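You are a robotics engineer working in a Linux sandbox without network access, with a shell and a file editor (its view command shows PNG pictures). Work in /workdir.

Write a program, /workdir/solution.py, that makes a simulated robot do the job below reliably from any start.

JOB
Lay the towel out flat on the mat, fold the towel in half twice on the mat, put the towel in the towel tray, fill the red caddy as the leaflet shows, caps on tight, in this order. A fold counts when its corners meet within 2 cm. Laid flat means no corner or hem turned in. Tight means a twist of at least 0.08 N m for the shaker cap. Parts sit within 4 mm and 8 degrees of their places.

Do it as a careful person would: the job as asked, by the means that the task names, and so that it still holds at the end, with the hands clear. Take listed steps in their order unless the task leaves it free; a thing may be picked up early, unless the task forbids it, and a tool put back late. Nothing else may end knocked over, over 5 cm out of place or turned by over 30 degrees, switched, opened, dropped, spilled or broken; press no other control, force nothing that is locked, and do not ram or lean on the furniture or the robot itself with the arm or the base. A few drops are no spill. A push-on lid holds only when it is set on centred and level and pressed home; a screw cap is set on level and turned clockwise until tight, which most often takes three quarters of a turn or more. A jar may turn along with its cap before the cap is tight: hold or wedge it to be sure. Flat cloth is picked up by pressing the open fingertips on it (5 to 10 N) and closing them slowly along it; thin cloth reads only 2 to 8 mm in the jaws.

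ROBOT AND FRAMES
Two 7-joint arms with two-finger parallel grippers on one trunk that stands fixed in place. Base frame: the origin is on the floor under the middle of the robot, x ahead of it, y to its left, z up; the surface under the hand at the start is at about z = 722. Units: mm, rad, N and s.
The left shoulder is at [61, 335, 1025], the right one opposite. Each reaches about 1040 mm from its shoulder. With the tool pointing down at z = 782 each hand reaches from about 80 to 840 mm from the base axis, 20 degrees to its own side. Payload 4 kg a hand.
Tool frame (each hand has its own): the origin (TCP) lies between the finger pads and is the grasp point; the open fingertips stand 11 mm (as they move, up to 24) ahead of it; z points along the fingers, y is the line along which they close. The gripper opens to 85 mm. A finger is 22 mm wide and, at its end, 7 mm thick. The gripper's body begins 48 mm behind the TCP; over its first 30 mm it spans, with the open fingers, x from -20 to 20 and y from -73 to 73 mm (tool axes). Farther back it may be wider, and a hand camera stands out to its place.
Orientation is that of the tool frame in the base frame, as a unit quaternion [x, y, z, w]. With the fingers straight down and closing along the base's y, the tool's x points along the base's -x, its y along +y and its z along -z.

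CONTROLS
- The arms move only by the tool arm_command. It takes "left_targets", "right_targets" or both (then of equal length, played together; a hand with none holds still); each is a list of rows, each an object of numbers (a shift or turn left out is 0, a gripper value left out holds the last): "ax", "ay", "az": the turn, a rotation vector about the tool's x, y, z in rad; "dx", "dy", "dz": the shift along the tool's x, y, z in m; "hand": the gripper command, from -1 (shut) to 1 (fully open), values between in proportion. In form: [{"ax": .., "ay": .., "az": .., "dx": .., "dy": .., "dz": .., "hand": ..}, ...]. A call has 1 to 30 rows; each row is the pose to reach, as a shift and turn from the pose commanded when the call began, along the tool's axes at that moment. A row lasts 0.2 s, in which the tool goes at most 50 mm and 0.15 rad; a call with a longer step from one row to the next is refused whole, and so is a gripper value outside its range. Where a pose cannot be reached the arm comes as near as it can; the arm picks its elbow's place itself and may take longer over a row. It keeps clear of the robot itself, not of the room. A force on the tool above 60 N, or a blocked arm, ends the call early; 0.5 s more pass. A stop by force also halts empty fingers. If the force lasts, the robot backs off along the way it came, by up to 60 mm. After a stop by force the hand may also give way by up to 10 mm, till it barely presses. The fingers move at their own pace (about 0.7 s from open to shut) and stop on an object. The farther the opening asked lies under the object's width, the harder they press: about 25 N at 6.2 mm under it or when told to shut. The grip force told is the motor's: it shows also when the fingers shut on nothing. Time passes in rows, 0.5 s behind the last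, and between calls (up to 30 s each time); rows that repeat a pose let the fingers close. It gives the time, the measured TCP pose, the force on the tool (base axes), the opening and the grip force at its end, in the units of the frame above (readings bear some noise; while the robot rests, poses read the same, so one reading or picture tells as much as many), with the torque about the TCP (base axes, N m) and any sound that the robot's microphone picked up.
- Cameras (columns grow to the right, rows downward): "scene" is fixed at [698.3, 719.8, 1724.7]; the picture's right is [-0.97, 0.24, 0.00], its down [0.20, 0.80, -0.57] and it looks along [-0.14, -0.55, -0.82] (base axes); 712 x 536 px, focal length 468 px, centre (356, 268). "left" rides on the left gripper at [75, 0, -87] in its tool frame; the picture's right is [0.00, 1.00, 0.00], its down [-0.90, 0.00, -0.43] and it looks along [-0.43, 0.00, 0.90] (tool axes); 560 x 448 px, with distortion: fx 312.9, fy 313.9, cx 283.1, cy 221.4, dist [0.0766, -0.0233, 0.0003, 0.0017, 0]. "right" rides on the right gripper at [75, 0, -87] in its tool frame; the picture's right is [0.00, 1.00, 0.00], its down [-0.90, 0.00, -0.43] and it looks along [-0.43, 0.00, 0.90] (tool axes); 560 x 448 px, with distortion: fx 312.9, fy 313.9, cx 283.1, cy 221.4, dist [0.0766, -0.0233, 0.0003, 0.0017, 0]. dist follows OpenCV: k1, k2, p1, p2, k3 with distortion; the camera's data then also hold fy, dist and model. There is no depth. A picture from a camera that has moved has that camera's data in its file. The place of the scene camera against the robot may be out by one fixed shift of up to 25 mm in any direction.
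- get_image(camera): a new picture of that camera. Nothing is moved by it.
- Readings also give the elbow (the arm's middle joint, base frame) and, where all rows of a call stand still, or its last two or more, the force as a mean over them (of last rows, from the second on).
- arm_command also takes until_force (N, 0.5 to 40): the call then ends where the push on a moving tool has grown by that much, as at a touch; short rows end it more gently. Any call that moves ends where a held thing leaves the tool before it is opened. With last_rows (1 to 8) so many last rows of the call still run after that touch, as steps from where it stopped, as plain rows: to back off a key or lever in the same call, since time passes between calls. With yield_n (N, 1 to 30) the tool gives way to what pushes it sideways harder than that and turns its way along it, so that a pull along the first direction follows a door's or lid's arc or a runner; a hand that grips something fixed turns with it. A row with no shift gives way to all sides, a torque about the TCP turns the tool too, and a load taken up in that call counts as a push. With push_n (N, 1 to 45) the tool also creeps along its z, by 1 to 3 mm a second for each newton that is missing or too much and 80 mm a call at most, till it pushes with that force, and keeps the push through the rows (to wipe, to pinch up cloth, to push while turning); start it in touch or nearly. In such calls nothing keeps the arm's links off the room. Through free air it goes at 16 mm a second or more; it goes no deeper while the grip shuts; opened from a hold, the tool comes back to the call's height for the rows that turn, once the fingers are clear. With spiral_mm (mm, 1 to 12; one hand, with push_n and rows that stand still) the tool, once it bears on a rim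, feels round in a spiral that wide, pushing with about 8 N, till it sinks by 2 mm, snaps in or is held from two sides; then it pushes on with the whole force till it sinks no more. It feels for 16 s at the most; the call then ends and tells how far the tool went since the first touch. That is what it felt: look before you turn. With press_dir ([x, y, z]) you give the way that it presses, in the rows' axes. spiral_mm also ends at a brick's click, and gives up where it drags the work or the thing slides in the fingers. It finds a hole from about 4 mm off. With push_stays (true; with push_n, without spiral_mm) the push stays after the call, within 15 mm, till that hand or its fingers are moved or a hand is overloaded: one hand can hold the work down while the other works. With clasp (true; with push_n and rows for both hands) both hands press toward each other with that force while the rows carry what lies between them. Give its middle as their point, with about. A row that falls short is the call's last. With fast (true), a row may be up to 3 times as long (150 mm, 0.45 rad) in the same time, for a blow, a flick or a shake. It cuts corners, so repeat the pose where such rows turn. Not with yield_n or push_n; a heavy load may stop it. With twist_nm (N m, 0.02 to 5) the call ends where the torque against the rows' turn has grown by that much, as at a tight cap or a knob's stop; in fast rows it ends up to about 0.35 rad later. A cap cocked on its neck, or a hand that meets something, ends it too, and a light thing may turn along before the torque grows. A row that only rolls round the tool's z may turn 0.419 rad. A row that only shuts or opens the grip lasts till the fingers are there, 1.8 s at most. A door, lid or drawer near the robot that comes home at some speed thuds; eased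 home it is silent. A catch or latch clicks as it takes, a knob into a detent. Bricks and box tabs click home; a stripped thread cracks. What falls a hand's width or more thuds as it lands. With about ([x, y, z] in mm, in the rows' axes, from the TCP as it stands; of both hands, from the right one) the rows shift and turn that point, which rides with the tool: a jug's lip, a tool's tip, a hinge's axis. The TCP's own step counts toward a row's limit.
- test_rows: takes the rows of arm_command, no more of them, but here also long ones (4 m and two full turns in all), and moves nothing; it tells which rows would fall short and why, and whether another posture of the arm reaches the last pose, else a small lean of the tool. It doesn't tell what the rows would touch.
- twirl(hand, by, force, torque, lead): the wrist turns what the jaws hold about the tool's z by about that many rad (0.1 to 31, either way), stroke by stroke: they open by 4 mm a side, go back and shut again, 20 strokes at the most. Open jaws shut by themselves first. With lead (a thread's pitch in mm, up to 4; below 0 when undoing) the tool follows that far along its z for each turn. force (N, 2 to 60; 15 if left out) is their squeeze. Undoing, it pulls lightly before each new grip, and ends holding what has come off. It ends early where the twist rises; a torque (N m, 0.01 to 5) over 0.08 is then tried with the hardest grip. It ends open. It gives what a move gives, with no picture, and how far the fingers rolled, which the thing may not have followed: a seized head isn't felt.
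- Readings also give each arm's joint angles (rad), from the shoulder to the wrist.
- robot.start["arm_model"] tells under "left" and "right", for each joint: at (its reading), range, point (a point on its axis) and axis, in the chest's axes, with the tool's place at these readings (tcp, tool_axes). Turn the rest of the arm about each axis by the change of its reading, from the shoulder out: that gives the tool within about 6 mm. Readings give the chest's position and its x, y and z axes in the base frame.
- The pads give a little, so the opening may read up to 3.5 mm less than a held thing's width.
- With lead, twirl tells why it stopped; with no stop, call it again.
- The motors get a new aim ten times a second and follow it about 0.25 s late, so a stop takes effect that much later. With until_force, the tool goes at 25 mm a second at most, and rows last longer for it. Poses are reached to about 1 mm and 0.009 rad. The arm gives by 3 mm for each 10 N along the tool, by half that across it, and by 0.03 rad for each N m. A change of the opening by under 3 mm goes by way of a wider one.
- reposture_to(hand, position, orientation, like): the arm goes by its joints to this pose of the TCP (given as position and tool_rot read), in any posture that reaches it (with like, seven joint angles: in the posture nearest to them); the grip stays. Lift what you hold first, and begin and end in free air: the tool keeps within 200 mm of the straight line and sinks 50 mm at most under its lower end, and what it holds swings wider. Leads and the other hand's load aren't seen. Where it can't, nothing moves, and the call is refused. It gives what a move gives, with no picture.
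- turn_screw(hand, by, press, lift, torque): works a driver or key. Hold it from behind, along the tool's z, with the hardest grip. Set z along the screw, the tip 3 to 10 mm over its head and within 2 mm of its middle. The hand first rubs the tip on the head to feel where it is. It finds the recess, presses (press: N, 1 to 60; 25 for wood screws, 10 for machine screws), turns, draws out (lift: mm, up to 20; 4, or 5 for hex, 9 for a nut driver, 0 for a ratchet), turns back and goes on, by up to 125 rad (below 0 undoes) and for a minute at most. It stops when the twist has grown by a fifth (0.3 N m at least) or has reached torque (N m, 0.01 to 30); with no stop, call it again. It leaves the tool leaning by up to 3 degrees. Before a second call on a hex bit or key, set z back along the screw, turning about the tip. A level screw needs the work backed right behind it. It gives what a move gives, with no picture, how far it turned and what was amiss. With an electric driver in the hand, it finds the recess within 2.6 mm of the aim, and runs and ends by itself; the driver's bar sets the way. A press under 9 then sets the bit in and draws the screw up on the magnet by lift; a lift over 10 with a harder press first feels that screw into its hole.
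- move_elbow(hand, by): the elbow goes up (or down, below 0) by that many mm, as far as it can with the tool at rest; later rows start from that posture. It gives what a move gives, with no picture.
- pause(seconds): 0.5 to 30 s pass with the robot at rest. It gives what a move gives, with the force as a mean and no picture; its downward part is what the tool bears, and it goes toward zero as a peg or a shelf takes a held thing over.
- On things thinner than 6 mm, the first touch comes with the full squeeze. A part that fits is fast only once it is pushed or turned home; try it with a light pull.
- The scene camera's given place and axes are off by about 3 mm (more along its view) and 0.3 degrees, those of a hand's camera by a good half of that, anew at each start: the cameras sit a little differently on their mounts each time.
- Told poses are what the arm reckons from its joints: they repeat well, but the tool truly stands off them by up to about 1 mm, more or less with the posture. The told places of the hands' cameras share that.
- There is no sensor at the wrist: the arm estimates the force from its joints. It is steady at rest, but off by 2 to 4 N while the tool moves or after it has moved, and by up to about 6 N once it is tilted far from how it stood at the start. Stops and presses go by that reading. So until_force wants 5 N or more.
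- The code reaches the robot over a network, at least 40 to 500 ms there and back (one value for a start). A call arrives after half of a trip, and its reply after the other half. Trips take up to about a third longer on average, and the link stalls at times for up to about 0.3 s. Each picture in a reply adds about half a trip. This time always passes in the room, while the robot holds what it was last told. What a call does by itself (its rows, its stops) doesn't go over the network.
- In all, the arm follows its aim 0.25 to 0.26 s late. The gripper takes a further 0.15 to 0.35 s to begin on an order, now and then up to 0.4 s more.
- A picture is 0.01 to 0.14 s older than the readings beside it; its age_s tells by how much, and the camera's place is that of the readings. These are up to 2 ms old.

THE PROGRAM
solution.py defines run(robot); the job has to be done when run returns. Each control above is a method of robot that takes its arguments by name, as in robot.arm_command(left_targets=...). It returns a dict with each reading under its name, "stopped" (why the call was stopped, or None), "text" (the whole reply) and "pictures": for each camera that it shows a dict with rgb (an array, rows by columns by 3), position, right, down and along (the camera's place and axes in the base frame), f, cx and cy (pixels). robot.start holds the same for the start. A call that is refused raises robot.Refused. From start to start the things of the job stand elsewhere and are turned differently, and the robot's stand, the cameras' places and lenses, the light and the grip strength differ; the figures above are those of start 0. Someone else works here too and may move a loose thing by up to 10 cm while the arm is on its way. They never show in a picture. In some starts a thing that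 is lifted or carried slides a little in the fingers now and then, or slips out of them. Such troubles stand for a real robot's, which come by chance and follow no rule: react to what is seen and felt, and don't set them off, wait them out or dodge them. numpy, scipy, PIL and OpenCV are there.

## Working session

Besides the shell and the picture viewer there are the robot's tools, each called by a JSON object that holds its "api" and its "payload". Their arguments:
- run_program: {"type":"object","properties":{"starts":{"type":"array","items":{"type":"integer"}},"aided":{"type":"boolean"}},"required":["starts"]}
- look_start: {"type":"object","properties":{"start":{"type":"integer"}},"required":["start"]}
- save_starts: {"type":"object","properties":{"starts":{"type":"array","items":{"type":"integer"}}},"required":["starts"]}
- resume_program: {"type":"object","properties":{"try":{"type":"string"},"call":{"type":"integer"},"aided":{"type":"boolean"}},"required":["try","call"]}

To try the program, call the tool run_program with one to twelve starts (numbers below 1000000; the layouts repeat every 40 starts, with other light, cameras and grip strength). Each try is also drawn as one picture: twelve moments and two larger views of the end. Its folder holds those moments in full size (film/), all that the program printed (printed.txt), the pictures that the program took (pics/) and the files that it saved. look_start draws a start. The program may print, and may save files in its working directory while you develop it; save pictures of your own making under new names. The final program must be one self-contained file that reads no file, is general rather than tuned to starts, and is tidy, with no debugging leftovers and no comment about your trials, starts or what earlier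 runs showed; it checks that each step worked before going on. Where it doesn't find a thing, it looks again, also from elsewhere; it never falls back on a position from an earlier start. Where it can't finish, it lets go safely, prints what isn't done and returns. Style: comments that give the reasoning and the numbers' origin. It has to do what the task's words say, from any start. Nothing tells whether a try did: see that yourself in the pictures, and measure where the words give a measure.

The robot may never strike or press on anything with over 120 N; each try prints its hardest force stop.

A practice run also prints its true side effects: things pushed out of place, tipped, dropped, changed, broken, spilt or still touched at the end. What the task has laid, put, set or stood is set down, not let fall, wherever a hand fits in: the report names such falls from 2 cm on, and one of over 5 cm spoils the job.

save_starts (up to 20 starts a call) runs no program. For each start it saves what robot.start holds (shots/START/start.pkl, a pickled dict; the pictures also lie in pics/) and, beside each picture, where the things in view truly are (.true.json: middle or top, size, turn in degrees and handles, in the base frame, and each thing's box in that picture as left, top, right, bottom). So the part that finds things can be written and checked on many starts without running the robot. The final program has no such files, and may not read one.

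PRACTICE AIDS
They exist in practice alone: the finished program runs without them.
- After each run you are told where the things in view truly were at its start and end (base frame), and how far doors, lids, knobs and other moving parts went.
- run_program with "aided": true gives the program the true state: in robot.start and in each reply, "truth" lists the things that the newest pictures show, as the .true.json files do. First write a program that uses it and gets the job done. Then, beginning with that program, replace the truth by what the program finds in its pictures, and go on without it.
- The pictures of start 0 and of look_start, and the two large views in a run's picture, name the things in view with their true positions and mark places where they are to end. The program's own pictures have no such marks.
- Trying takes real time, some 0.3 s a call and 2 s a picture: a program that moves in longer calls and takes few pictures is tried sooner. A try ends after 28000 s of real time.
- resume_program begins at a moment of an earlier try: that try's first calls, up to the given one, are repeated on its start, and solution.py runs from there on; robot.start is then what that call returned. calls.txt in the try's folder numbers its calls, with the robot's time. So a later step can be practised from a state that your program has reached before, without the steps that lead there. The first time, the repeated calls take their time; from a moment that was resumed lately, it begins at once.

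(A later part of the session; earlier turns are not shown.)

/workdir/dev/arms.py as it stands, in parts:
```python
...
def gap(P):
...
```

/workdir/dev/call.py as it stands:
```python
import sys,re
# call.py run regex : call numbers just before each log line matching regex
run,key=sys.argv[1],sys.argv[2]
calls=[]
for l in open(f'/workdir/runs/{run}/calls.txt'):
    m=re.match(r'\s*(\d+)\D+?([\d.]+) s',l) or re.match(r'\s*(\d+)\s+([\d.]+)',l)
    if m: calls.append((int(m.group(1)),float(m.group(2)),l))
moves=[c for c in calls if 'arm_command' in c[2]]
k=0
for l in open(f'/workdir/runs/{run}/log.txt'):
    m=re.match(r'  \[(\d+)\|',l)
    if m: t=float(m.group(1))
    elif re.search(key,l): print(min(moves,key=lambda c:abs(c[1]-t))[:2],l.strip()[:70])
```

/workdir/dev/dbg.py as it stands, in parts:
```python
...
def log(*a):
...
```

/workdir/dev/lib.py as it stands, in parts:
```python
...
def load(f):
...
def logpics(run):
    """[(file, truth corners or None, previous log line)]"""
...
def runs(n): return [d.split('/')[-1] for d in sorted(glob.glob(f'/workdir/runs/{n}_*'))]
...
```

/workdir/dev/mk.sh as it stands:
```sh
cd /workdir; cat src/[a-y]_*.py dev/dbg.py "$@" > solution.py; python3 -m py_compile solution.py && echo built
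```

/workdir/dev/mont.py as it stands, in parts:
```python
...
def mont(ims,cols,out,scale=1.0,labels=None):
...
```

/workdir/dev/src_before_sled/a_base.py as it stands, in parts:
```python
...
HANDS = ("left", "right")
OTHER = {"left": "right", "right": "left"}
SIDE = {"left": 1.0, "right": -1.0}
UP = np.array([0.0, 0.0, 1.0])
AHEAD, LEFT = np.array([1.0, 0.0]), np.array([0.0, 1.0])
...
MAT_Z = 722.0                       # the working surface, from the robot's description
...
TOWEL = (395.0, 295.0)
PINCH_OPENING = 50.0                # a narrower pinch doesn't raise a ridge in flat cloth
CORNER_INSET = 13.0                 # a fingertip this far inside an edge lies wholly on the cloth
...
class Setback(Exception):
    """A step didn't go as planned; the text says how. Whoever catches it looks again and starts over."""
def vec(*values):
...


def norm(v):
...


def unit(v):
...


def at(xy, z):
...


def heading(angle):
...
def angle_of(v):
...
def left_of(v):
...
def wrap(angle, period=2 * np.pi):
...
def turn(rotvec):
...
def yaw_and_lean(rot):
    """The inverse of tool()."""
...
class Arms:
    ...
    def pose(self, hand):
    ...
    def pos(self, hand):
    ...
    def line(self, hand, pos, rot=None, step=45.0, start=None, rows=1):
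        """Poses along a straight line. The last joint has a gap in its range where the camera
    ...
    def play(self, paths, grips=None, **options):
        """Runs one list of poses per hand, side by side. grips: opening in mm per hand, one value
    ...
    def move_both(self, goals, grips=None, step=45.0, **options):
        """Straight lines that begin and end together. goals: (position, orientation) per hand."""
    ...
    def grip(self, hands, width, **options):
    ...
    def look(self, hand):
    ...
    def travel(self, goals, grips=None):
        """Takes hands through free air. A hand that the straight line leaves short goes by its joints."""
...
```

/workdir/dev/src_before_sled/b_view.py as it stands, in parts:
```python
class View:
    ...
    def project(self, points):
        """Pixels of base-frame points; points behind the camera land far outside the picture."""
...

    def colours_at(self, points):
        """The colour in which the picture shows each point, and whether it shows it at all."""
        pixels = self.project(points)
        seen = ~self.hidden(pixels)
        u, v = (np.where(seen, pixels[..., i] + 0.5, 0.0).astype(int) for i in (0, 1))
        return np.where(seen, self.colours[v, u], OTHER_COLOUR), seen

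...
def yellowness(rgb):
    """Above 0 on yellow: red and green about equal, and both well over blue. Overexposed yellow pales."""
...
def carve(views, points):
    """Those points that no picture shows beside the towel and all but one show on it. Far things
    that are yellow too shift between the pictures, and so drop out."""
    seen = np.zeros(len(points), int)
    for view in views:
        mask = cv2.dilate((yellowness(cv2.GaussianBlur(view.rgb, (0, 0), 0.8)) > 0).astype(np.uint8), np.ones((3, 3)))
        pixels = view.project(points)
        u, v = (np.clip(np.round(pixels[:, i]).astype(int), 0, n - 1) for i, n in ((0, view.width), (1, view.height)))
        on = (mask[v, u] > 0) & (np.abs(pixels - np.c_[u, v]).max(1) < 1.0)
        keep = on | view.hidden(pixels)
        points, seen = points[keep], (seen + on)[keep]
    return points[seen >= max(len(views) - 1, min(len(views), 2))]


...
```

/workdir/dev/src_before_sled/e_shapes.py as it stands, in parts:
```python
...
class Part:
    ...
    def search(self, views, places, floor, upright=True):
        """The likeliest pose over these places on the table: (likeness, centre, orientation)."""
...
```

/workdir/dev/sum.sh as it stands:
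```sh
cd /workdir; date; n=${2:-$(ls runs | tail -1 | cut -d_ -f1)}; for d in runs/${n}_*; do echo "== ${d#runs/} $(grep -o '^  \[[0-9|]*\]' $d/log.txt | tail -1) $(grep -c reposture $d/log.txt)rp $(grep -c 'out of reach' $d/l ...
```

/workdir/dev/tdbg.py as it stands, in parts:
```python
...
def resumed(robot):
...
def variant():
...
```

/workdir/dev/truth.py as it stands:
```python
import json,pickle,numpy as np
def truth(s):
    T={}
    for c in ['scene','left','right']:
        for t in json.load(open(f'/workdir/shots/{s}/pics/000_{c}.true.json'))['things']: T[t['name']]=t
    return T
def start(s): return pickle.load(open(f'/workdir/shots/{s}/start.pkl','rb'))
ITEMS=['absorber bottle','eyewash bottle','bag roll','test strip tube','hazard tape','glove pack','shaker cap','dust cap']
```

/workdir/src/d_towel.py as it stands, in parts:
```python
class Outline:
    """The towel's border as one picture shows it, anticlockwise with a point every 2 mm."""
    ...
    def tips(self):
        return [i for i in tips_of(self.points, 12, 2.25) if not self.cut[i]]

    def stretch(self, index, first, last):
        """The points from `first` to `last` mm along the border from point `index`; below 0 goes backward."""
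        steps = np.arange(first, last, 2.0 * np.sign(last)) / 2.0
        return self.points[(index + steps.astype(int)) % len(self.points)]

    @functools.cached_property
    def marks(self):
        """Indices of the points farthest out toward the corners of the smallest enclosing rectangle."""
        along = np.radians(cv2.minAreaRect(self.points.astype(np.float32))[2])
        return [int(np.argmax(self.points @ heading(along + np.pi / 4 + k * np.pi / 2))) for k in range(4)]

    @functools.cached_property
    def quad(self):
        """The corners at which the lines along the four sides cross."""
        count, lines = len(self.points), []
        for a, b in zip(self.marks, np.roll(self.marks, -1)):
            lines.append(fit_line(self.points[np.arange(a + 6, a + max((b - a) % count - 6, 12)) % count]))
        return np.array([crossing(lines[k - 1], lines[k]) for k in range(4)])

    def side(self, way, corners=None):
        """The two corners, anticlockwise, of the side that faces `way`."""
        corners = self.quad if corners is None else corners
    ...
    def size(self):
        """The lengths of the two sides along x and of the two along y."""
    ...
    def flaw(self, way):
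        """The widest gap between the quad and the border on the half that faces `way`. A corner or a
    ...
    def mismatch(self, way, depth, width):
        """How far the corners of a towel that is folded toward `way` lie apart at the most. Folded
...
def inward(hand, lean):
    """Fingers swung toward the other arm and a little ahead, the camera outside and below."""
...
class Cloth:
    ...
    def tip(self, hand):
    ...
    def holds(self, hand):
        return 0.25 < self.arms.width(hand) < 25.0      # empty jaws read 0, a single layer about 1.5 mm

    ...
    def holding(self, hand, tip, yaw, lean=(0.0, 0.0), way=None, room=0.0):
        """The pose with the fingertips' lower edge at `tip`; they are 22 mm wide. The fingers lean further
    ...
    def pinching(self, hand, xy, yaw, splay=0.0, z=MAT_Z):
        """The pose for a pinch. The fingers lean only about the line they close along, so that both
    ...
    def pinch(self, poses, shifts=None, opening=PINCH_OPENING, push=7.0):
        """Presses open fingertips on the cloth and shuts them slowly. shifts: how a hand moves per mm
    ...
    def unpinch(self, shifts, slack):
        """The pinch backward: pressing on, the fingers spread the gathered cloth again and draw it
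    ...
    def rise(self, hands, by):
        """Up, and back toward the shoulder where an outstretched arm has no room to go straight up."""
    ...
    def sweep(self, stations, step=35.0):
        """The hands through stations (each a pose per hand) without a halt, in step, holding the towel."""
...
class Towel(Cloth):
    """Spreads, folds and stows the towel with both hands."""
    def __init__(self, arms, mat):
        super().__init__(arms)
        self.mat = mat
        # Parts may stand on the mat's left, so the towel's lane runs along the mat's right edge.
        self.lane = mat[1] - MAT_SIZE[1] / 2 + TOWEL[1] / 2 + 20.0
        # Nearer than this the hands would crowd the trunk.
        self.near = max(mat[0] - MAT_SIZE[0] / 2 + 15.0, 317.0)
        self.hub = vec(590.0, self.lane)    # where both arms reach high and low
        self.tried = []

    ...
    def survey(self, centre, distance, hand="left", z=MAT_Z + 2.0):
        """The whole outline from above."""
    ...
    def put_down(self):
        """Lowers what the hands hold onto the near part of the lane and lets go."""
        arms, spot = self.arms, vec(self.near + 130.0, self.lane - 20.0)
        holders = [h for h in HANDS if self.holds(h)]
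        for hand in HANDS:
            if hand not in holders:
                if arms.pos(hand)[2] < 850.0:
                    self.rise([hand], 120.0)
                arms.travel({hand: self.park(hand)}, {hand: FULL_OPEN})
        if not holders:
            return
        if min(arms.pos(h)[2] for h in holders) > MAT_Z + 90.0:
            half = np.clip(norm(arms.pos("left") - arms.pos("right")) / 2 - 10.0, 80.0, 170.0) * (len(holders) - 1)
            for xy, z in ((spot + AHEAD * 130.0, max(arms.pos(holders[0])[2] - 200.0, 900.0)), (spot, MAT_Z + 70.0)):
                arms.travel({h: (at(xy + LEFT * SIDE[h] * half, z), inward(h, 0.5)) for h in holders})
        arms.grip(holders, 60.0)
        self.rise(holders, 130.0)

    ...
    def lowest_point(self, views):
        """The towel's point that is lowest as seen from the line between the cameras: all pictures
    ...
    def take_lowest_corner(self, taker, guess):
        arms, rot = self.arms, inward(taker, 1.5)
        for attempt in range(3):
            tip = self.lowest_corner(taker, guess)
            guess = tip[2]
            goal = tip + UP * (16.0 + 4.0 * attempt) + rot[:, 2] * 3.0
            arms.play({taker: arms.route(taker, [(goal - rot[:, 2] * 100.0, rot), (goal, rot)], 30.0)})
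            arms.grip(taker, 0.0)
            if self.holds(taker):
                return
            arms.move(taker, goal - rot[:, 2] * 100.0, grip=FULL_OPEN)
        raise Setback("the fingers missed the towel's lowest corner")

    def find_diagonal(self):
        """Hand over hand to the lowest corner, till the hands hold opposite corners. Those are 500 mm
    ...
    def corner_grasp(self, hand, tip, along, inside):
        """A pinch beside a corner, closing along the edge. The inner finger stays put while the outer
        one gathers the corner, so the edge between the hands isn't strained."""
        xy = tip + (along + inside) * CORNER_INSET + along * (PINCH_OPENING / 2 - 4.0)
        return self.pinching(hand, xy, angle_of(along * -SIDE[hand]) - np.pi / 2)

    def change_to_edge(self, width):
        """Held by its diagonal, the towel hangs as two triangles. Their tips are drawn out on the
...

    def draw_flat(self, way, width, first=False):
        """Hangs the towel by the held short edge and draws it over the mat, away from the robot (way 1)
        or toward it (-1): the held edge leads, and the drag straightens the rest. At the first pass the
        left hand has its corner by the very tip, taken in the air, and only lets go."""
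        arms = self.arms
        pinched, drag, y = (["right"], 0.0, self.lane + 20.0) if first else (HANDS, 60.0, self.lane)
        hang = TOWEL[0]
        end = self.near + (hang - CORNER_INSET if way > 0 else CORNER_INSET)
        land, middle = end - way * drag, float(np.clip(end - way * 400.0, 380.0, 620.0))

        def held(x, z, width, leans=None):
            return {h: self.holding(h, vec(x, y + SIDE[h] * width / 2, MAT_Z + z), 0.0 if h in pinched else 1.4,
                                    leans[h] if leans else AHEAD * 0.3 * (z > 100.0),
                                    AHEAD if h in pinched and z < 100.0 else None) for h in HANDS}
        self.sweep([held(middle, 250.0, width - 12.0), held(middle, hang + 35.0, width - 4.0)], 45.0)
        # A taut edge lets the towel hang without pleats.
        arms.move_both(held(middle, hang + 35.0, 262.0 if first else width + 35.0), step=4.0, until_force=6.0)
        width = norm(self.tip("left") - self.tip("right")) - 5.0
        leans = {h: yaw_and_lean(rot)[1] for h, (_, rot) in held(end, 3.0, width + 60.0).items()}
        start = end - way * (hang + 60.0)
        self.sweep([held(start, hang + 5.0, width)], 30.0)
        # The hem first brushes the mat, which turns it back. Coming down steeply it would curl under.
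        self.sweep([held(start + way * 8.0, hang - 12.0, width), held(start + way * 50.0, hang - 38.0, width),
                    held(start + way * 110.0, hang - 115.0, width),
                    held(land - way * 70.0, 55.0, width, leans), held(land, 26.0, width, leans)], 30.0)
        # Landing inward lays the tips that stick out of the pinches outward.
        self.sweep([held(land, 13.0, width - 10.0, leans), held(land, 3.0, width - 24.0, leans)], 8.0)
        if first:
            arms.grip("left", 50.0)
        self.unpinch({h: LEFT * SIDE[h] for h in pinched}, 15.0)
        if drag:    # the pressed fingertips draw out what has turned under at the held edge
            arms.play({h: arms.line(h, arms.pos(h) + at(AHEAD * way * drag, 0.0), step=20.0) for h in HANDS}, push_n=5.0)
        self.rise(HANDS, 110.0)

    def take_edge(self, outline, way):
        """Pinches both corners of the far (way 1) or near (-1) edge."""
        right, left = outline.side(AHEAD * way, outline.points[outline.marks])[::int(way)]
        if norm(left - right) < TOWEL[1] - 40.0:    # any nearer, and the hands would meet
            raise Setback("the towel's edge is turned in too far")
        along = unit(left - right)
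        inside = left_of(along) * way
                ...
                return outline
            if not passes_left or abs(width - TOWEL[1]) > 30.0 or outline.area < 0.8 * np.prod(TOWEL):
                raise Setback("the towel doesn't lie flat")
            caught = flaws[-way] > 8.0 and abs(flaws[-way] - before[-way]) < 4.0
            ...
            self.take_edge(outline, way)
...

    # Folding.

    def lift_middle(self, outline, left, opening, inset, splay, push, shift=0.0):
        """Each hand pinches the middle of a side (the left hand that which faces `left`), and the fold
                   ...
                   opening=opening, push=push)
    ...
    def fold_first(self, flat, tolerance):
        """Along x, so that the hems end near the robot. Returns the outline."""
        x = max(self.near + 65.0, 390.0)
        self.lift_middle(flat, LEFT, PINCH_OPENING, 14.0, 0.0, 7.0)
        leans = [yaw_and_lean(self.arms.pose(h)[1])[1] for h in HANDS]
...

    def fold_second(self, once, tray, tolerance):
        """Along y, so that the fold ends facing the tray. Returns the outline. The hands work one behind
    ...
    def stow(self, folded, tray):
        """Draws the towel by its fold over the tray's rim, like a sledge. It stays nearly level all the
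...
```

View /workdir/dev/a.png

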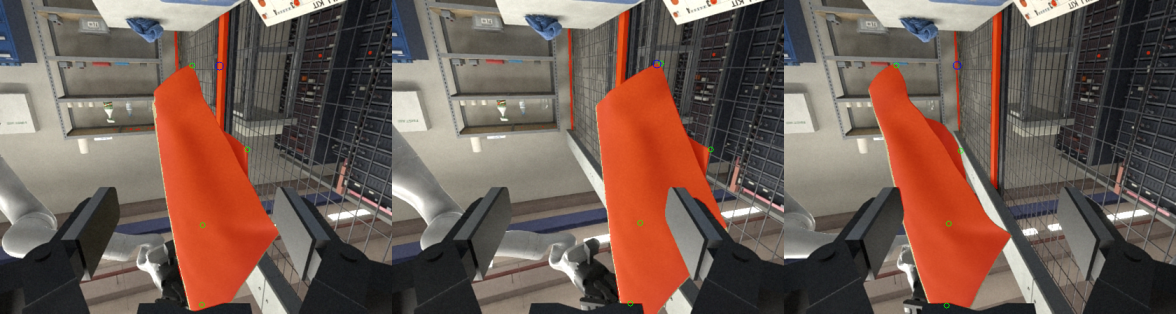

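```bash
cd /workdir && python3 - <<'F'
s=open('src/d_towel.py').read()
def rep(a,b,n=1):
    global s
    assert s.count(a)==n,(a,s.count(a))
    s=s.replace(a,b)
rep("return 0.25 < self.arms.width(hand) < 25.0      # empty jaws read 0, a single layer about 1.5 mm",
    "return 0.6 < self.arms.width(hand) < 25.0       # empty jaws read up to 0.4 mm, a single layer about 1.5")
rep("goal = tip + UP * (16.0 + 4.0 * attempt)","goal = tip + UP * (15.0 + 3.0 * attempt)")
rep("""            for xy, z in ((spot + AHEAD * 130.0, max(arms.pos(holders[0])[2] - 200.0, 900.0)), (spot, MAT_Z + 70.0)):
                arms.travel({h: (at(xy + LEFT * SIDE[h] * half, z), inward(h, 0.5)) for h in holders})
""","""            for xy, z in ((spot + AHEAD * 110.0, max(arms.pos(holders[0])[2] - 280.0, 880.0)), (spot, MAT_Z + 45.0)):
                arms.travel({h: self.holding(h, at(xy + LEFT * SIDE[h] * half, z), *yaw_and_lean(inward(h, 0.5)))
                             for h in holders})
""")
i=s.index("    def draw_flat("); j=s.index("    # Folding.")
s=s[:i]+'''    def draw_flat(self, way, width, first=False):
        """Hangs the towel by the held edge and draws it over the mat along `way`: the held edge leads, and
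        the drag straightens the rest. At the first pass the left hand has its corner by the very tip,
        taken in the air, and only lets go."""
        arms = self.arms
        hang, across, yaw = (TOWEL[0], LEFT, 0.0) if way[0] else (TOWEL[1], -AHEAD, -np.pi / 2)
        pinched, drag = (["right"], 0.0) if first else (HANDS, 60.0)
        end = self.place + LEFT * 20.0 * first + way * (hang / 2 - CORNER_INSET)
        # Where the towel is hung: clear of the trunk, and within both arms' reach.
        hung = (np.clip(end[0] - way[0] * 400.0, 380.0, 620.0) - end[0]) * way[0] if way[0] else -hang / 2

        def held(along, z, width, leans=None):
            return {h: self.holding(h, at(end + way * along + across * SIDE[h] * width / 2, MAT_Z + z), yaw,
                                    leans[h] if leans else AHEAD * 0.3 * (z > 100.0 and (way[0] or h == "left") and 1.0),
                                    heading(yaw) if h in pinched and z < 100.0 else None) for h in HANDS}
        self.sweep([held(hung, 0.63 * hang, width - 12.0), held(hung, hang + 35.0, width - 4.0)], 45.0)
        # A taut edge lets the towel hang without pleats.
        arms.move_both(held(hung, hang + 35.0, 262.0 if first else width + 35.0), step=4.0, until_force=6.0)
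        width = norm(self.tip("left") - self.tip("right")) - 5.0
        leans = {h: yaw_and_lean(rot)[1] for h, (_, rot) in held(0.0, 3.0, width + 60.0).items()}
        start = -hang - (60.0 if way[0] else 40.0)
        self.sweep([held(start, hang + 5.0, width)], 30.0)
        # The hem first brushes the mat, which turns it back. Coming down steeply it would curl under.
        self.sweep([held(start + 8.0, hang - 12.0, width), held(start + 50.0, hang - 38.0, width),
                    held(start + 110.0, hang - 115.0, width),
                    held(-drag - 70.0, 55.0, width, leans), held(-drag, 26.0, width, leans)], 30.0)
        # Landing inward lays the tips that stick out of the pinches outward.
        self.sweep([held(-drag, 13.0, width - 10.0, leans), held(-drag, 3.0, width - 24.0, leans)], 8.0)
        if first:
            arms.grip("left", 50.0)
        self.unpinch({h: across * SIDE[h] for h in pinched}, 15.0)
        if drag:    # the pressed fingertips draw out what has turned under at the held edge
            arms.play({h: arms.line(h, arms.pos(h) + at(way * drag, 0.0), step=20.0) for h in HANDS}, push_n=5.0)
        self.rise(HANDS, 110.0)

    def take_edge(self, outline, way):
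        """Pinches both corners of the edge that faces `way`. Of a long edge, the left hand takes the near one."""
        right, left = sorted(outline.side(way, outline.points[outline.marks]), key=lambda p: p @ (LEFT - AHEAD))
        if norm(left - right) < TOWEL[1] - 40.0:    # any nearer, and the hands would meet
            raise Setback("the towel's edge is turned in too far")
        along = unit(left - right)
        inside = left_of(along) * -np.sign(left_of(along) @ way)
        self.pinch({"right": self.corner_grasp("right", right, along, inside),
                    "left": self.corner_grasp("left", left, -along, inside)}, {"right": along, "left": -along})
        self.rise(HANDS, 120.0)

    def lay_flat(self):
        """From the hanging heap to a flat towel; returns its outline."""
        self.change_to_edge(self.find_diagonal())
        self.draw_flat(AHEAD, 194.0, first=True)    # the short edge less what the two grips have gathered
        return self.smooth()

    def smooth(self):
        """Further passes till the towel is flat. What hangs free comes out clean, so each pass holds an edge
        that is clean already. A corner that hanging hasn't freed is caught in itself, and is taken in hand."""
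        end, before, crosswise = 1.0, {1.0: 0.0, -1.0: 0.0}, False
        for passes_left in range(6, -1, -1):
            outline = self.survey(self.place, 480.0)
            (lengths, widths), flaws = outline.size(), {e: outline.flaw(AHEAD * e) for e in (1.0, -1.0)}
            if min(lengths) > TOWEL[0] - 9.0 and max(abs(w - TOWEL[1]) for w in widths) < 9.0 and max(flaws.values()) < 7.0:
                return outline
            narrow = min(widths) < TOWEL[1] - 30.0 or outline.area < 0.8 * np.prod(TOWEL)
            if not passes_left or (narrow and crosswise) or lengths[1] < TOWEL[0] - 30.0:
                raise Setback("the towel doesn't lie flat")
            # The twist in the left hand's first grip often leaves the whole left edge turned over.
            crosswise = narrow
            if not crosswise:
                caught = flaws[-end] > 7.0 and abs(flaws[-end] - before[-end]) < 4.0
                end, before = -end if caught else min(flaws, key=lambda e: flaws[e] + 6.0 * (e == end)), flaws
            way = -LEFT if crosswise else AHEAD * end
            self.take_edge(outline, way)
            self.draw_flat(way, norm(self.tip("left") - self.tip("right")) - 2.0)

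'''+s[j:]
rep("AHEAD * 0.3 * (z > 100.0 and (way[0] or h == \"left\") and 1.0)","AHEAD * (0.3 if z > 100.0 else 0.0)")
rep("return self.pinching(hand, xy, angle_of(along * -SIDE[hand]) - np.pi / 2)",
    "return self.pinching(hand, xy, wrap(angle_of(left_of(along)) + 0.8, np.pi) - 0.8)    # about 0 or -pi/2")
rep("""        self.hub = vec(""","""        self.place = vec(self.near + TOWEL[0] / 2, self.lane)   # the flat towel's middle
        self.hub = vec(""")
rep("self.lift_middle(flat, LEFT, PINCH_OPENING, 14.0, 0.0, 7.0)","self.lift_middle(flat, LEFT, PINCH_OPENING, 14.0, 0.0, 7.0, AHEAD * -2.3)")
open('src/d_towel.py','w').write(s)
s=open('src/b_view.py').read()
rep("""        mask = cv2.dilate((yellowness(cv2.GaussianBlur(view.rgb, (0, 0), 0.8)) > 0).astype(np.uint8), np.ones((3, 3)))
        pixels = view.project(points)
""","""        mask, pixels = view.towel_mask, view.project(points)
""")
rep("""    def colours_at(""","""    @functools.cached_property
    def towel_mask(self):
        \"\"\"Yellow pixels in or near a broad yellow patch. The room's yellow posts are under 17 pixels wide.\"\"\"
        def disc(size):
            return cv2.getStructuringElement(cv2.MORPH_ELLIPSE, (size, size))
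        yellow = (yellowness(cv2.GaussianBlur(self.rgb, (0, 0), 0.8)) > 0).astype(np.uint8)
        return cv2.dilate(yellow & cv2.dilate(cv2.erode(yellow, disc(17)), disc(81)), np.ones((3, 3)))

    def colours_at(""")
open('src/b_view.py','w').write(s)
F
cd dev && python3 - <<'F'
# regression of lowest_point on all recorded triples of run 057
from lib import *
bad=0;n=0;errs=[]
for r in runs('057'):
    lp=logpics(r); mat=eval(re.search(r'R mat (.*)',open(f'/workdir/runs/{r}/log.txt').read()).group(1))
    T=Towel.__new__(Towel); T.hub=vec(590,mat[1]-92.5); i=0
    V=[(load(f),C) for f,C,_ in lp]
    hz=[abs(v.axes[2][2])<0.6 and C is not None and C[:,2].max()>1200 for v,C in V]
    while i<len(V)-2:
        if all(hz[i:i+3]):
            C=V[i+1][1]
            try: p=T.lowest_point([v for v,_ in V[i:i+3]]); errs.append(round(np.linalg.norm(C-p,axis=1).min()))
            except Setback: errs.append(-1)
            i+=3
        else: i+=1
    print(r[9:],errs); errs=[]
F
```

```text
0 [4, 5, 102, 112, 17, 13, 42, 9, 130, 3, 2, 28]
1 [5, 5]
10 [5, 104, 28]
13 [33, 6, 13, 140, 85, 210, 2, 3, 25, 8, 10]
14 [6, 12, 184, 6, 7, 58, 21, 29, 7, 12]
16 [5, 10, 7, 163, 6, 7, 88, 18, 3, 5, 3, 106, 8, 2]
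18 [6, 8]
20 [6, 23, 206, 5, 7, 20, 43, 4, 4]
25 [6, 28]
32 [109, 9, 7, 15, 62]
33 [4, 4, 31, 73, 24, 33, 3, 217, 3, 3, 11]
7 [4, 4, 39]
```

```bash
cd /workdir && cat > dev/e29.py <<'F'
def body(robot):
    A,T=resumed(robot); tray=(T.mat+vec(-90,-395),0.0)
    T.draw_flat(AHEAD,194.0,first=True)
    o=T.stow(T.fold_second(T.fold_first(T.smooth(),60.0),tray,60.0),tray); o.mismatch(-LEFT,148.0,200.0)
F
bash dev/mk.sh dev/tdbg.py dev/e29.py
```

```text
built
```

{"api": "resume_program", "payload": {"try": "057_start20", "call": 60, "aided": true}}

```text
start 20: the program ran to its end; ended at 152 s after 20 calls; force stops 0; side effects: sk cloth is still touched; picture: runs/061_start20/film.png
truly, at the start (base frame, mm): towel middle [740.0, 95.0, 741.0], its own corners [[681.0, 182.0, 723.0], [796.0, 161.0, 723.0], [761.0, 43.0, 776.0], [618.0, -40.0, 723.0]], 35% lying open; mat top [600.0, 5.0, 722.0], turned -90.0 degrees; tray top [510.0, -390.0, 724.0], turned -90.0 degrees; spill kit caddy middle [417.0, 263.0, 738.0], turned -85.0 degrees; absorber bottle middle [620.0, 425.0, 757.0], turned 53.0 degrees; eyewash bottle middle [796.0, 312.0, 757.0], turned 23.0 degrees; bag roll middle [609.0, 565.0, 755.0], turned 14.0 degrees; test strip tube middle [754.0, 476.0, 750.0], turned -14.0 degrees; hazard tape middle [658.0, 292.0, 729.0], turned -43.0 degrees; glove pack middle [579.0, 285.0, 751.0], turned 13.0 degrees; shaker cap middle [471.0, 483.0, 727.0], turned -51.0 degrees; towel tray middle [510.0, -390.0, 735.0], turned -90.0 degrees
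truly, at the end (base frame, mm): towel middle [551.0, -36.0, 823.0], its own corners [[403.0, -55.0, 723.0], [417.0, -92.0, 900.0], [686.0, -92.0, 937.0], [747.0, -21.0, 724.0]], 39% lying open; mat top [600.0, 5.0, 722.0], turned -90.0 degrees; tray top [510.0, -390.0, 724.0], turned -90.0 degrees; spill kit caddy middle [417.0, 263.0, 738.0], turned -85.0 degrees; absorber bottle middle [620.0, 425.0, 757.0], turned 53.0 degrees; eyewash bottle middle [796.0, 312.0, 757.0], turned 23.0 degrees; test strip tube middle [754.0, 476.0, 750.0], turned -14.0 degrees; hazard tape middle [658.0, 292.0, 729.0], turned -43.0 degrees; glove pack middle [579.0, 285.0, 751.0], turned 13.0 degrees; shaker cap middle [471.0, 483.0, 727.0], turned -51.0 degrees; dust cap middle [770.0, 190.0, 732.0], turned 19.0 degrees; towel tray middle [510.0, -390.0, 735.0], turned -90.0 degrees; leaflet middle [849.0, -415.0, 804.0], turned -90.0 degrees
```

{"api": "resume_program", "payload": {"try": "057_start0", "call": 74, "aided": true}}

```text
start 0: the program ran to its end; ended at 433 s after 110 calls; force stops 0; side effects: none; picture: runs/062_start0/film.png
truly, at the start (base frame, mm): towel middle [850.0, 152.0, 740.0], its own corners [[795.0, 213.0, 723.0], [898.0, 227.0, 723.0], [889.0, 139.0, 754.0], [771.0, 48.0, 723.0]], 30% lying open; mat top [650.0, 5.0, 722.0], turned -90.0 degrees; tray top [560.0, -390.0, 724.0], turned -90.0 degrees; spill kit caddy middle [448.0, 384.0, 736.0], turned -92.0 degrees; absorber bottle middle [869.0, 449.0, 757.0], turned 42.0 degrees; eyewash bottle middle [611.0, 376.0, 757.0], turned 120.0 degrees; bag roll middle [719.0, 213.0, 757.0], turned 67.0 degrees; test strip tube middle [697.0, 548.0, 750.0], turned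 -3.0 degrees; hazard tape middle [697.0, 366.0, 729.0], turned 6.0 degrees; glove pack middle [549.0, 237.0, 752.0], turned -119.0 degrees; shaker cap middle [634.0, 449.0, 727.0], turned -110.0 degrees; dust cap middle [640.0, 544.0, 730.0], turned 150.0 degrees
truly, at the end (base frame, mm): towel middle [571.0, -377.0, 734.0], its own corners [[561.0, -278.0, 766.0], [574.0, -285.0, 759.0], [469.0, -322.0, 725.0], [463.0, -335.0, 725.0]], 28% lying open; mat top [650.0, 5.0, 722.0], turned -90.0 degrees; tray top [560.0, -390.0, 724.0], turned -90.0 degrees; spill kit caddy middle [448.0, 384.0, 736.0], turned -92.0 degrees; absorber bottle middle [869.0, 449.0, 757.0], turned 42.0 degrees; eyewash bottle middle [611.0, 376.0, 757.0], turned 120.0 degrees; bag roll middle [719.0, 213.0, 757.0], turned 67.0 degrees; test strip tube middle [697.0, 548.0, 750.0], turned -3.0 degrees; hazard tape middle [697.0, 366.0, 729.0], turned 6.0 degrees; glove pack middle [549.0, 237.0, 752.0], turned -119.0 degrees; shaker cap middle [634.0, 449.0, 727.0], turned -110.0 degrees; dust cap middle [640.0, 544.0, 730.0], turned 150.0 degrees; towel tray middle [560.0, -390.0, 735.0], turned -90.0 degrees
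```

```bash
cd /workdir && for n in $(ls runs | cut -d_ -f1 | sort -u | tail -2); do bash dev/sum.sh '^R|^> draw|reach' $n 300 | sed "s/'//g"; done
```

```text
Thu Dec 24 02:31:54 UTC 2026
== 061_start20   [152|90] 0rp 1oor
> draw_flat [1.0,0.0] 194.0
R flat [336,402,232,215] [20,12] 0.681 0.72 38 err [75,3,9,40]
> draw_flat [-0.0,-1.0] 269.29
  [152|90] n8 l [403,-74,1075]>[406,-75,941] w2.4 F[0,0,1] r [668,-75,1075]>[664,-74,966] w2.4 F[-1,0,1]  [left hand out of reach,: row 5 (row 5: the arm would meet the other arm; short by 27.0 mm and 0.0 rad)]
R EXC d(hung,hang + 35.0,width - 4.0)],45.0)|    ~~~~~~~~~~^^^^^^^^^^^^^^^^^^^^^^^^^^^^^^^^^^^^^^^^^^^^^^^^^^^^^^^^^^^^^^^^^^^^^^^^^^^^^^^^^^^^^|  File "solution.py",line 684,in sweep|    raise Setback("the arms stopped short with the towel")|<run_path>.Setback: the arms stopped short with the 
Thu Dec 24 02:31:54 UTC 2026
== 062_start0   [432|583] 0rp 1oor
> draw_flat [1.0,0.0] 194.0
R flat [390,384,253,229] [12,3] 0.778 0.81 22 err [35,2,7,53]
  [188|83] n12 r [765,-212,803]>[709,-256,850] w50.0 F[0,1,1] l [446,-221,803]>[476,-183,862] w50.4 F[1,0,0]  [left hand out of reach,: row 10 (row 10: the arm would meet the other arm; short by 12.0 mm and 0.0 rad)]
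> draw_flat [-0.0,-1.0] 267.57
R flat [385,395,292,290] [4,17] 0.945 0.98 11 err [3,1,7,26]
> draw_flat [1.0,0.0] 183.13
R flat [382,393,288,290] [5,14] 0.931 0.97 15 err [6,2,1,25]
> draw_flat [-1.0,-0.0] 164.89
R flat [393,390,291,289] [3,5] 0.946 0.99 7 err [4,2,7,2]
R w [2.9,2.9] 
R seen 380 [197,198,293,299] pairs [3,3] [4,2]
R mis 3 [199,296]
R w [11.2,8.7] [10.4,3.6]
R seen 330 [215,189,168,140] 97 [[-29,14],[46,-28],[24,0],[-42,14]] dz 0 top 34
R mis 19 [148,200]
R seen 330 [245,176,171,169] 126 [[-48,-17],[57,20],[44,27],[-54,-30]] dz 41 top 44
R mis 79 [148,200]
```

```bash
cd /workdir && cat dev/arms.py; head -3 runs/062_start0/calls.txt | cut -c1-150; tail -2 runs/062_start0/calls.txt | cut -c1-150; python3 dev/call.py 062_start0 '^> lift_middle'; awk '/^> lift_middle/{n++} n>=2' runs/062_start0/log.txt | head -16 | cut -c1-200; cd dev; python3 - <<'F'
from lib import *
r='062_start0'; fs=before(r,'^R seen')
mont([cv2.imread(f)[:300] for f in fs],3,'/workdir/dev/a.png',0.75)
F
```

```text
from lib import *
S=start(0); K={h:Kinematics(S,h) for h in HANDS}
def chain(h,pos,rot):
    k=K[h]; e=k.elbow(pos,rot); w=k.wrist(pos,rot)
    if e is None: return None
    t=np.linspace(0,1,25)[:,None]
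    return np.vstack([a+(b-a)*t for a,b in ((k.shoulder,e),(e,w),(w,pos-rot[:,2]*130))])
def gap(P):
    a,b=(chain(h,*P[h]) for h in HANDS)
    return round(float(np.linalg.norm(a[:,None]-b,axis=2).min()))
class FA: kin=K
C=Cloth(FA)
1 5.7 s arm_command
2 6.0 s get_image
3 6.6 s get_image
183 432.1 s arm_command
184 432.5 s get_image
(136, 311.6) > lift_middle Outline [0.0, 1.0] 50.0 14.0 0.0 7.0 [-2.3, -0.0]
(152, 354.2) > lift_middle Outline [-1.0, -0.0] 60.0 26.0 0.22 9.0 [0.0, 1.0]
> lift_middle Outline [-1.0, -0.0] 60.0 26.0 0.22 9.0 [0.0, 1.0]
  [358|416] n13 l [469,-84,803]>[468,-84,803] w60.0 F[-1,1,0] r [649,-86,803]>[648,-84,806] w60.0 F[-2,2,1]  
  [363|419] n10 l [481,-85,760]>[480,-84,760] w60.0 F[0,-1,0] r [637,-86,760]>[637,-86,760] w60.0 F[-1,1,1] {'until_force': 14.0} 
  [365|420] n3 l [481,-85,750]>[482,-85,749] w60.0 F[0,-1,1] r [637,-86,750]>[636,-86,749] w60.0 F[0,0,0]  
  [369|434] n10 l [481,-85,749]>[483,-88,750] w11.2 F[0,-2,9] r [637,-86,749]>[637,-84,749] w8.7 F[-1,1,10] {'push_n': 9.0} 
  [372|447] n11 l [483,-88,753]>[484,-87,750] w10.4 F[0,-1,6] r [637,-84,752]>[636,-84,749] w3.6 F[-2,2,10]  
R w [11.2, 8.7] [10.4, 3.6]
< lift_middle None
> lay_down [560.0, -135.0] [-0.0, -1.0] 120.0
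  [374|455] n6 l [481,-80,902]>[480,-80,898] w10.1 F[0,0,0] r [636,-84,903]>[636,-84,897] w3.6 F[-2,0,0]  
  [376|462] n6 l [482,66,889]>[482,68,890] w10.1 F[0,-1,0] r [633,58,889]>[633,59,888] w3.6 F[-1,1,0]  
  [380|472] n11 l [481,-110,762]>[480,-110,761] w10.1 F[-1,1,0] r [636,-110,762]>[636,-110,763] w3.6 F[0,-1,2]  
  [382|479] n4 l [481,-135,752]>[481,-135,753] w10.4 F[1,0,0] r [636,-135,752]>[637,-134,755] w3.6 F[-2,0,4]  
  [384|486] n5 l [481,-157,758]>[481,-156,757] w44.5 F[-1,0,1] r [637,-156,759]>[637,-157,757] w44.5 F[-2,0,0]  
  [386|487] n2 l [481,-156,847]>[482,-156,847] w44.5 F[0,-1,1] r [637,-157,847]>[637,-157,846] w44.5 F[-1,1,1]  
< lay_down None
```

View /workdir/dev/a.png

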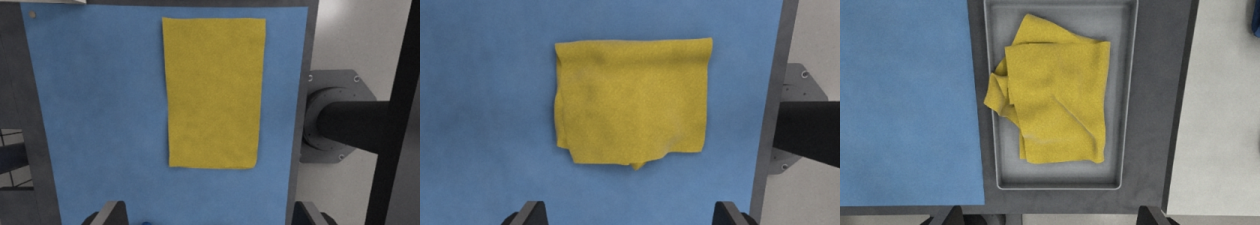

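```bash
cd /workdir && cat > dev/e30.py <<'F'
VAR=[(60,0.0),(60,0.35),(50,0.0),(70,0.0),(50,0.35),(60,0.7)]
def bench(A,T,o,op,off,dy):
    ends={h:np.mean(o.side(-AHEAD*SIDE[h]),0)+LEFT*dy for h in HANDS}
    out={h:unit(ends[h]-ends[OTHER[h]]) for h in HANDS}
    T.pinch({h:T.pinching(h,ends[h]-out[h]*26,angle_of(out[h])+off,-0.22) for h in HANDS},opening=op,push=9.0)
    res=[[A.width(h) for h in HANDS]]
    if max(res[0])>6:
        J=[h for h in HANDS if A.width(h)>6]
        A.play({h:[A.pose(h)]*7 for h in J},{h:[22,22,22,0,0,0,0] for h in J}); res.append([A.width(h) for h in HANDS])
    if max(res[-1])>6:
        J=[h for h in HANDS if A.width(h)>6]
        A.play({h:[(A.pos(h)+UP*8,A.pose(h)[1]@turn(UP*r)) for r in (0.0,0.3,0.6,0.3,0,-0.3,-0.6,-0.3,0)] for h in J}); res.append([A.width(h) for h in HANDS])
    ws=np.r_[0,0,np.linspace(0,op,5),op]
    A.play({h:[A.pose(h)]*len(ws) for h in HANDS},{h:ws for h in HANDS},push_n=6.0); T.rise(HANDS,45)
    return res
def body(robot):
    A,T=resumed(robot); o=Outline(A.look('left')); k=variant()
    for j,dy in enumerate((0,-85,85)):
        op,off=VAR[k%len(VAR)]
        try: log('R',op,off,dy,bench(A,T,o,op,off,dy))
        except Setback as e: log('R',e)
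F
echo 0 > dev/counter.txt; bash dev/mk.sh dev/tdbg.py dev/e30.py
cd dev; cat > t5.py <<'F'
from arms import *
for lean_l,lean_r in (((0.3,0),(0.3,0)),((0.3,-0.4),(0,0)),((0.3,-0.7),(0,0)),((0.3,-0.7),(-0.15,0.2)),((0.5,-0.7),(0,0)),((0.3,-1.0),(0,0)),((0.6,-0.4),(0,0)),((0.8,0),(0,0))):
  out=[]
  for near,cy in ((317,5),(345,5),(395,5),(395,105)):
    g=[]
    for y,z in ((-220,25),(-220,140),(-80,190),(-80,330),(110,300),(-10,180),(-100,55)):
      try: g.append(gap({h:C.holding(h,vec(near+197-SIDE[h]*135,cy+y,722+z),-np.pi/2,vec(*l)) for h,l in zip(HANDS,(lean_l,lean_r))}))
      except Setback: g.append(-1)
    out.append(g)
  print(lean_l,lean_r,np.min(out,0))
F
python3 t5.py
```

```text
built
(0.3, 0) (0.3, 0) [147 121 126 105 153 140 167]
(0.3, -0.4) (0, 0) [226 195 236 208 259 253 257]
(0.3, -0.7) (0, 0) [294 270 290 253 284 301 318]
(0.3, -0.7) (-0.15, 0.2) [288 268 307 286 321 331 345]
(0.5, -0.7) (0, 0) [245 242 303 261 304 314 286]
(0.3, -1.0) (0, 0) [340 310 316 295 304 304 331]
(0.6, -0.4) (0, 0) [235 200 258 221 290 282 281]
(0.8, 0) (0, 0) [139  95 182 165 261 223 195]
```

{"api": "resume_program", "payload": {"try": "062_start0", "call": 152, "aided": true}}

```text
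start 0: the program ran to its end; ended at 442 s after 29 calls; force stops 0; side effects: none; picture: runs/063_start0/film.png
truly, at the start (base frame, mm): towel middle [850.0, 152.0, 740.0], its own corners [[795.0, 213.0, 723.0], [898.0, 227.0, 723.0], [889.0, 139.0, 754.0], [771.0, 48.0, 723.0]], 30% lying open; mat top [650.0, 5.0, 722.0], turned -90.0 degrees; tray top [560.0, -390.0, 724.0], turned -90.0 degrees; spill kit caddy middle [448.0, 384.0, 736.0], turned -92.0 degrees; absorber bottle middle [869.0, 449.0, 757.0], turned 42.0 degrees; eyewash bottle middle [611.0, 376.0, 757.0], turned 120.0 degrees; bag roll middle [719.0, 213.0, 757.0], turned 67.0 degrees; test strip tube middle [697.0, 548.0, 750.0], turned -3.0 degrees; hazard tape middle [697.0, 366.0, 729.0], turned 6.0 degrees; glove pack middle [549.0, 237.0, 752.0], turned -119.0 degrees; shaker cap middle [634.0, 449.0, 727.0], turned -110.0 degrees; dust cap middle [640.0, 544.0, 730.0], turned 150.0 degrees
truly, at the end (base frame, mm): towel middle [555.0, -102.0, 727.0], its own corners [[453.0, -4.0, 725.0], [476.0, -237.0, 723.0], [470.0, -236.0, 724.0], [452.0, 5.0, 723.0]], 44% lying open; mat top [650.0, 5.0, 722.0], turned -90.0 degrees; tray top [560.0, -390.0, 724.0], turned -90.0 degrees; spill kit caddy middle [448.0, 384.0, 736.0], turned -92.0 degrees; absorber bottle middle [869.0, 449.0, 757.0], turned 42.0 degrees; eyewash bottle middle [611.0, 376.0, 757.0], turned 120.0 degrees; bag roll middle [719.0, 213.0, 757.0], turned 67.0 degrees; test strip tube middle [697.0, 548.0, 750.0], turned -3.0 degrees; hazard tape middle [697.0, 366.0, 729.0], turned 6.0 degrees; glove pack middle [549.0, 237.0, 752.0], turned -119.0 degrees; shaker cap middle [634.0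, 449.0, 727.0], turned -110.0 degrees; dust cap middle [640.0, 544.0, 730.0], turned 150.0 degrees; towel tray middle [560.0, -390.0, 735.0], turned -90.0 degrees
```

{"api": "resume_program", "payload": {"try": "062_start0", "call": 152, "aided": true}}

```text
start 0: the program ran to its end; ended at 423 s after 23 calls; force stops 0; side effects: none; picture: runs/064_start0/film.png
truly, at the start (base frame, mm): towel middle [850.0, 152.0, 740.0], its own corners [[795.0, 213.0, 723.0], [898.0, 227.0, 723.0], [889.0, 139.0, 754.0], [771.0, 48.0, 723.0]], 30% lying open; mat top [650.0, 5.0, 722.0], turned -90.0 degrees; tray top [560.0, -390.0, 724.0], turned -90.0 degrees; spill kit caddy middle [448.0, 384.0, 736.0], turned -92.0 degrees; absorber bottle middle [869.0, 449.0, 757.0], turned 42.0 degrees; eyewash bottle middle [611.0, 376.0, 757.0], turned 120.0 degrees; bag roll middle [719.0, 213.0, 757.0], turned 67.0 degrees; test strip tube middle [697.0, 548.0, 750.0], turned -3.0 degrees; hazard tape middle [697.0, 366.0, 729.0], turned 6.0 degrees; glove pack middle [549.0, 237.0, 752.0], turned -119.0 degrees; shaker cap middle [634.0, 449.0, 727.0], turned -110.0 degrees; dust cap middle [640.0, 544.0, 730.0], turned 150.0 degrees
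truly, at the end (base frame, mm): towel middle [554.0, -87.0, 727.0], its own corners [[478.0, 42.0, 725.0], [452.0, -216.0, 723.0], [447.0, -213.0, 726.0], [472.0, 33.0, 723.0]], 45% lying open; mat top [650.0, 5.0, 722.0], turned -90.0 degrees; tray top [560.0, -390.0, 724.0], turned -90.0 degrees; spill kit caddy middle [448.0, 384.0, 736.0], turned -92.0 degrees; absorber bottle middle [869.0, 449.0, 757.0], turned 42.0 degrees; eyewash bottle middle [611.0, 376.0, 757.0], turned 120.0 degrees; bag roll middle [719.0, 213.0, 757.0], turned 67.0 degrees; test strip tube middle [697.0, 548.0, 750.0], turned -3.0 degrees; hazard tape middle [697.0, 366.0, 729.0], turned 6.0 degrees; glove pack middle [549.0, 237.0, 752.0], turned -119.0 degrees; shaker cap middle [634.0, 449.0, 727.0], turned -110.0 degrees; dust cap middle [640.0, 544.0, 730.0], turned 150.0 degrees; towel tray middle [560.0, -390.0, 735.0], turned -90.0 degrees
```

{"api": "resume_program", "payload": {"try": "062_start0", "call": 152, "aided": true}}

```text
start 0: the program ran to its end; ended at 424 s after 26 calls; force stops 0; side effects: none; picture: runs/065_start0/film.png
truly, at the start (base frame, mm): towel middle [850.0, 152.0, 740.0], its own corners [[795.0, 213.0, 723.0], [898.0, 227.0, 723.0], [889.0, 139.0, 754.0], [771.0, 48.0, 723.0]], 30% lying open; mat top [650.0, 5.0, 722.0], turned -90.0 degrees; tray top [560.0, -390.0, 724.0], turned -90.0 degrees; spill kit caddy middle [448.0, 384.0, 736.0], turned -92.0 degrees; absorber bottle middle [869.0, 449.0, 757.0], turned 42.0 degrees; eyewash bottle middle [611.0, 376.0, 757.0], turned 120.0 degrees; bag roll middle [719.0, 213.0, 757.0], turned 67.0 degrees; test strip tube middle [697.0, 548.0, 750.0], turned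 -3.0 degrees; hazard tape middle [697.0, 366.0, 729.0], turned 6.0 degrees; glove pack middle [549.0, 237.0, 752.0], turned -119.0 degrees; shaker cap middle [634.0, 449.0, 727.0], turned -110.0 degrees; dust cap middle [640.0, 544.0, 730.0], turned 150.0 degrees
truly, at the end (base frame, mm): towel middle [555.0, -96.0, 726.0], its own corners [[465.0, 33.0, 723.0], [461.0, -223.0, 723.0], [456.0, -219.0, 723.0], [463.0, 15.0, 726.0]], 46% lying open; mat top [650.0, 5.0, 722.0], turned -90.0 degrees; tray top [560.0, -390.0, 724.0], turned -90.0 degrees; spill kit caddy middle [448.0, 384.0, 736.0], turned -92.0 degrees; absorber bottle middle [869.0, 449.0, 757.0], turned 42.0 degrees; eyewash bottle middle [611.0, 376.0, 757.0], turned 120.0 degrees; bag roll middle [719.0, 213.0, 757.0], turned 67.0 degrees; test strip tube middle [697.0, 548.0, 750.0], turned -3.0 degrees; hazard tape middle [697.0, 366.0, 729.0], turned 6.0 degrees; glove pack middle [549.0, 237.0, 752.0], turned -119.0 degrees; shaker cap middle [634.0, 449.0, 727.0], turned -110.0 degrees; dust cap middle [640.0, 544.0, 730.0], turned 150.0 degrees; towel tray middle [560.0, -390.0, 735.0], turned -90.0 degrees
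```

{"api": "resume_program", "payload": {"try": "062_start0", "call": 152, "aided": true}}

```text
start 0: the program ran to its end; ended at 449 s after 28 calls; force stops 0; side effects: none; picture: runs/066_start0/film.png
truly, at the start (base frame, mm): towel middle [850.0, 152.0, 740.0], its own corners [[795.0, 213.0, 723.0], [898.0, 227.0, 723.0], [889.0, 139.0, 754.0], [771.0, 48.0, 723.0]], 30% lying open; mat top [650.0, 5.0, 722.0], turned -90.0 degrees; tray top [560.0, -390.0, 724.0], turned -90.0 degrees; spill kit caddy middle [448.0, 384.0, 736.0], turned -92.0 degrees; absorber bottle middle [869.0, 449.0, 757.0], turned 42.0 degrees; eyewash bottle middle [611.0, 376.0, 757.0], turned 120.0 degrees; bag roll middle [719.0, 213.0, 757.0], turned 67.0 degrees; test strip tube middle [697.0, 548.0, 750.0], turned -3.0 degrees; hazard tape middle [697.0, 366.0, 729.0], turned 6.0 degrees; glove pack middle [549.0, 237.0, 752.0], turned -119.0 degrees; shaker cap middle [634.0, 449.0, 727.0], turned -110.0 degrees; dust cap middle [640.0, 544.0, 730.0], turned 150.0 degrees
truly, at the end (base frame, mm): towel middle [558.0, -97.0, 728.0], its own corners [[483.0, 34.0, 723.0], [461.0, -221.0, 723.0], [456.0, -213.0, 728.0], [472.0, 21.0, 723.0]], 43% lying open; mat top [650.0, 5.0, 722.0], turned -90.0 degrees; tray top [560.0, -390.0, 724.0], turned -90.0 degrees; spill kit caddy middle [448.0, 384.0, 736.0], turned -92.0 degrees; absorber bottle middle [869.0, 449.0, 757.0], turned 42.0 degrees; eyewash bottle middle [611.0, 376.0, 757.0], turned 120.0 degrees; bag roll middle [719.0, 213.0, 757.0], turned 67.0 degrees; test strip tube middle [697.0, 548.0, 750.0], turned -3.0 degrees; hazard tape middle [697.0, 366.0, 729.0], turned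 6.0 degrees; glove pack middle [549.0, 237.0, 752.0], turned -119.0 degrees; shaker cap middle [634.0, 449.0, 727.0], turned -110.0 degrees; dust cap middle [640.0, 544.0, 730.0], turned 150.0 degrees; towel tray middle [560.0, -390.0, 735.0], turned -90.0 degrees
```

```bash
cd /workdir && for n in $(ls runs | cut -d_ -f1 | sort -u | tail -4); do bash dev/sum.sh '^R' $n 300 | sed "s/'//g"; done
```

```text
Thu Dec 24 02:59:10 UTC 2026
== 063_start0   [442|669] 0rp 0oor
R 60 0.0 0 [[11.2,4.4],[10.4,4.4],[10.1,4.4]]
R 60 0.0 -85 [[12.3,11.2],[12.0,10.8],[11.6,10.8]]
R 60 0.0 85 [[6.8,4.8],[4.4,4.8]]
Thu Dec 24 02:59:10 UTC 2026
== 064_start0   [423|137] 0rp 0oor
R 60 0.35 0 [[4.4,4.4]]
R 60 0.35 -85 [[4.0,4.4]]
R 60 0.35 85 [[4.0,3.2]]
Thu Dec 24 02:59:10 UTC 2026
== 065_start0   [424|175] 0rp 0oor
R 50 0.0 0 [[8.0,4.4],[6.1,4.4],[3.6,4.4]]
R 50 0.0 -85 [[4.0,4.4]]
R 50 0.0 85 [[4.4,4.0]]
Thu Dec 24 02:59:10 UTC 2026
== 066_start0   [448|302] 0rp 0oor
R 70 0.0 0 [[7.6,4.4],[4.8,4.4]]
R 70 0.0 -85 [[8.4,4.8],[4.4,4.8]]
R 70 0.0 85 [[11.2,4.0],[11.2,4.0],[11.2,4.0]]
```

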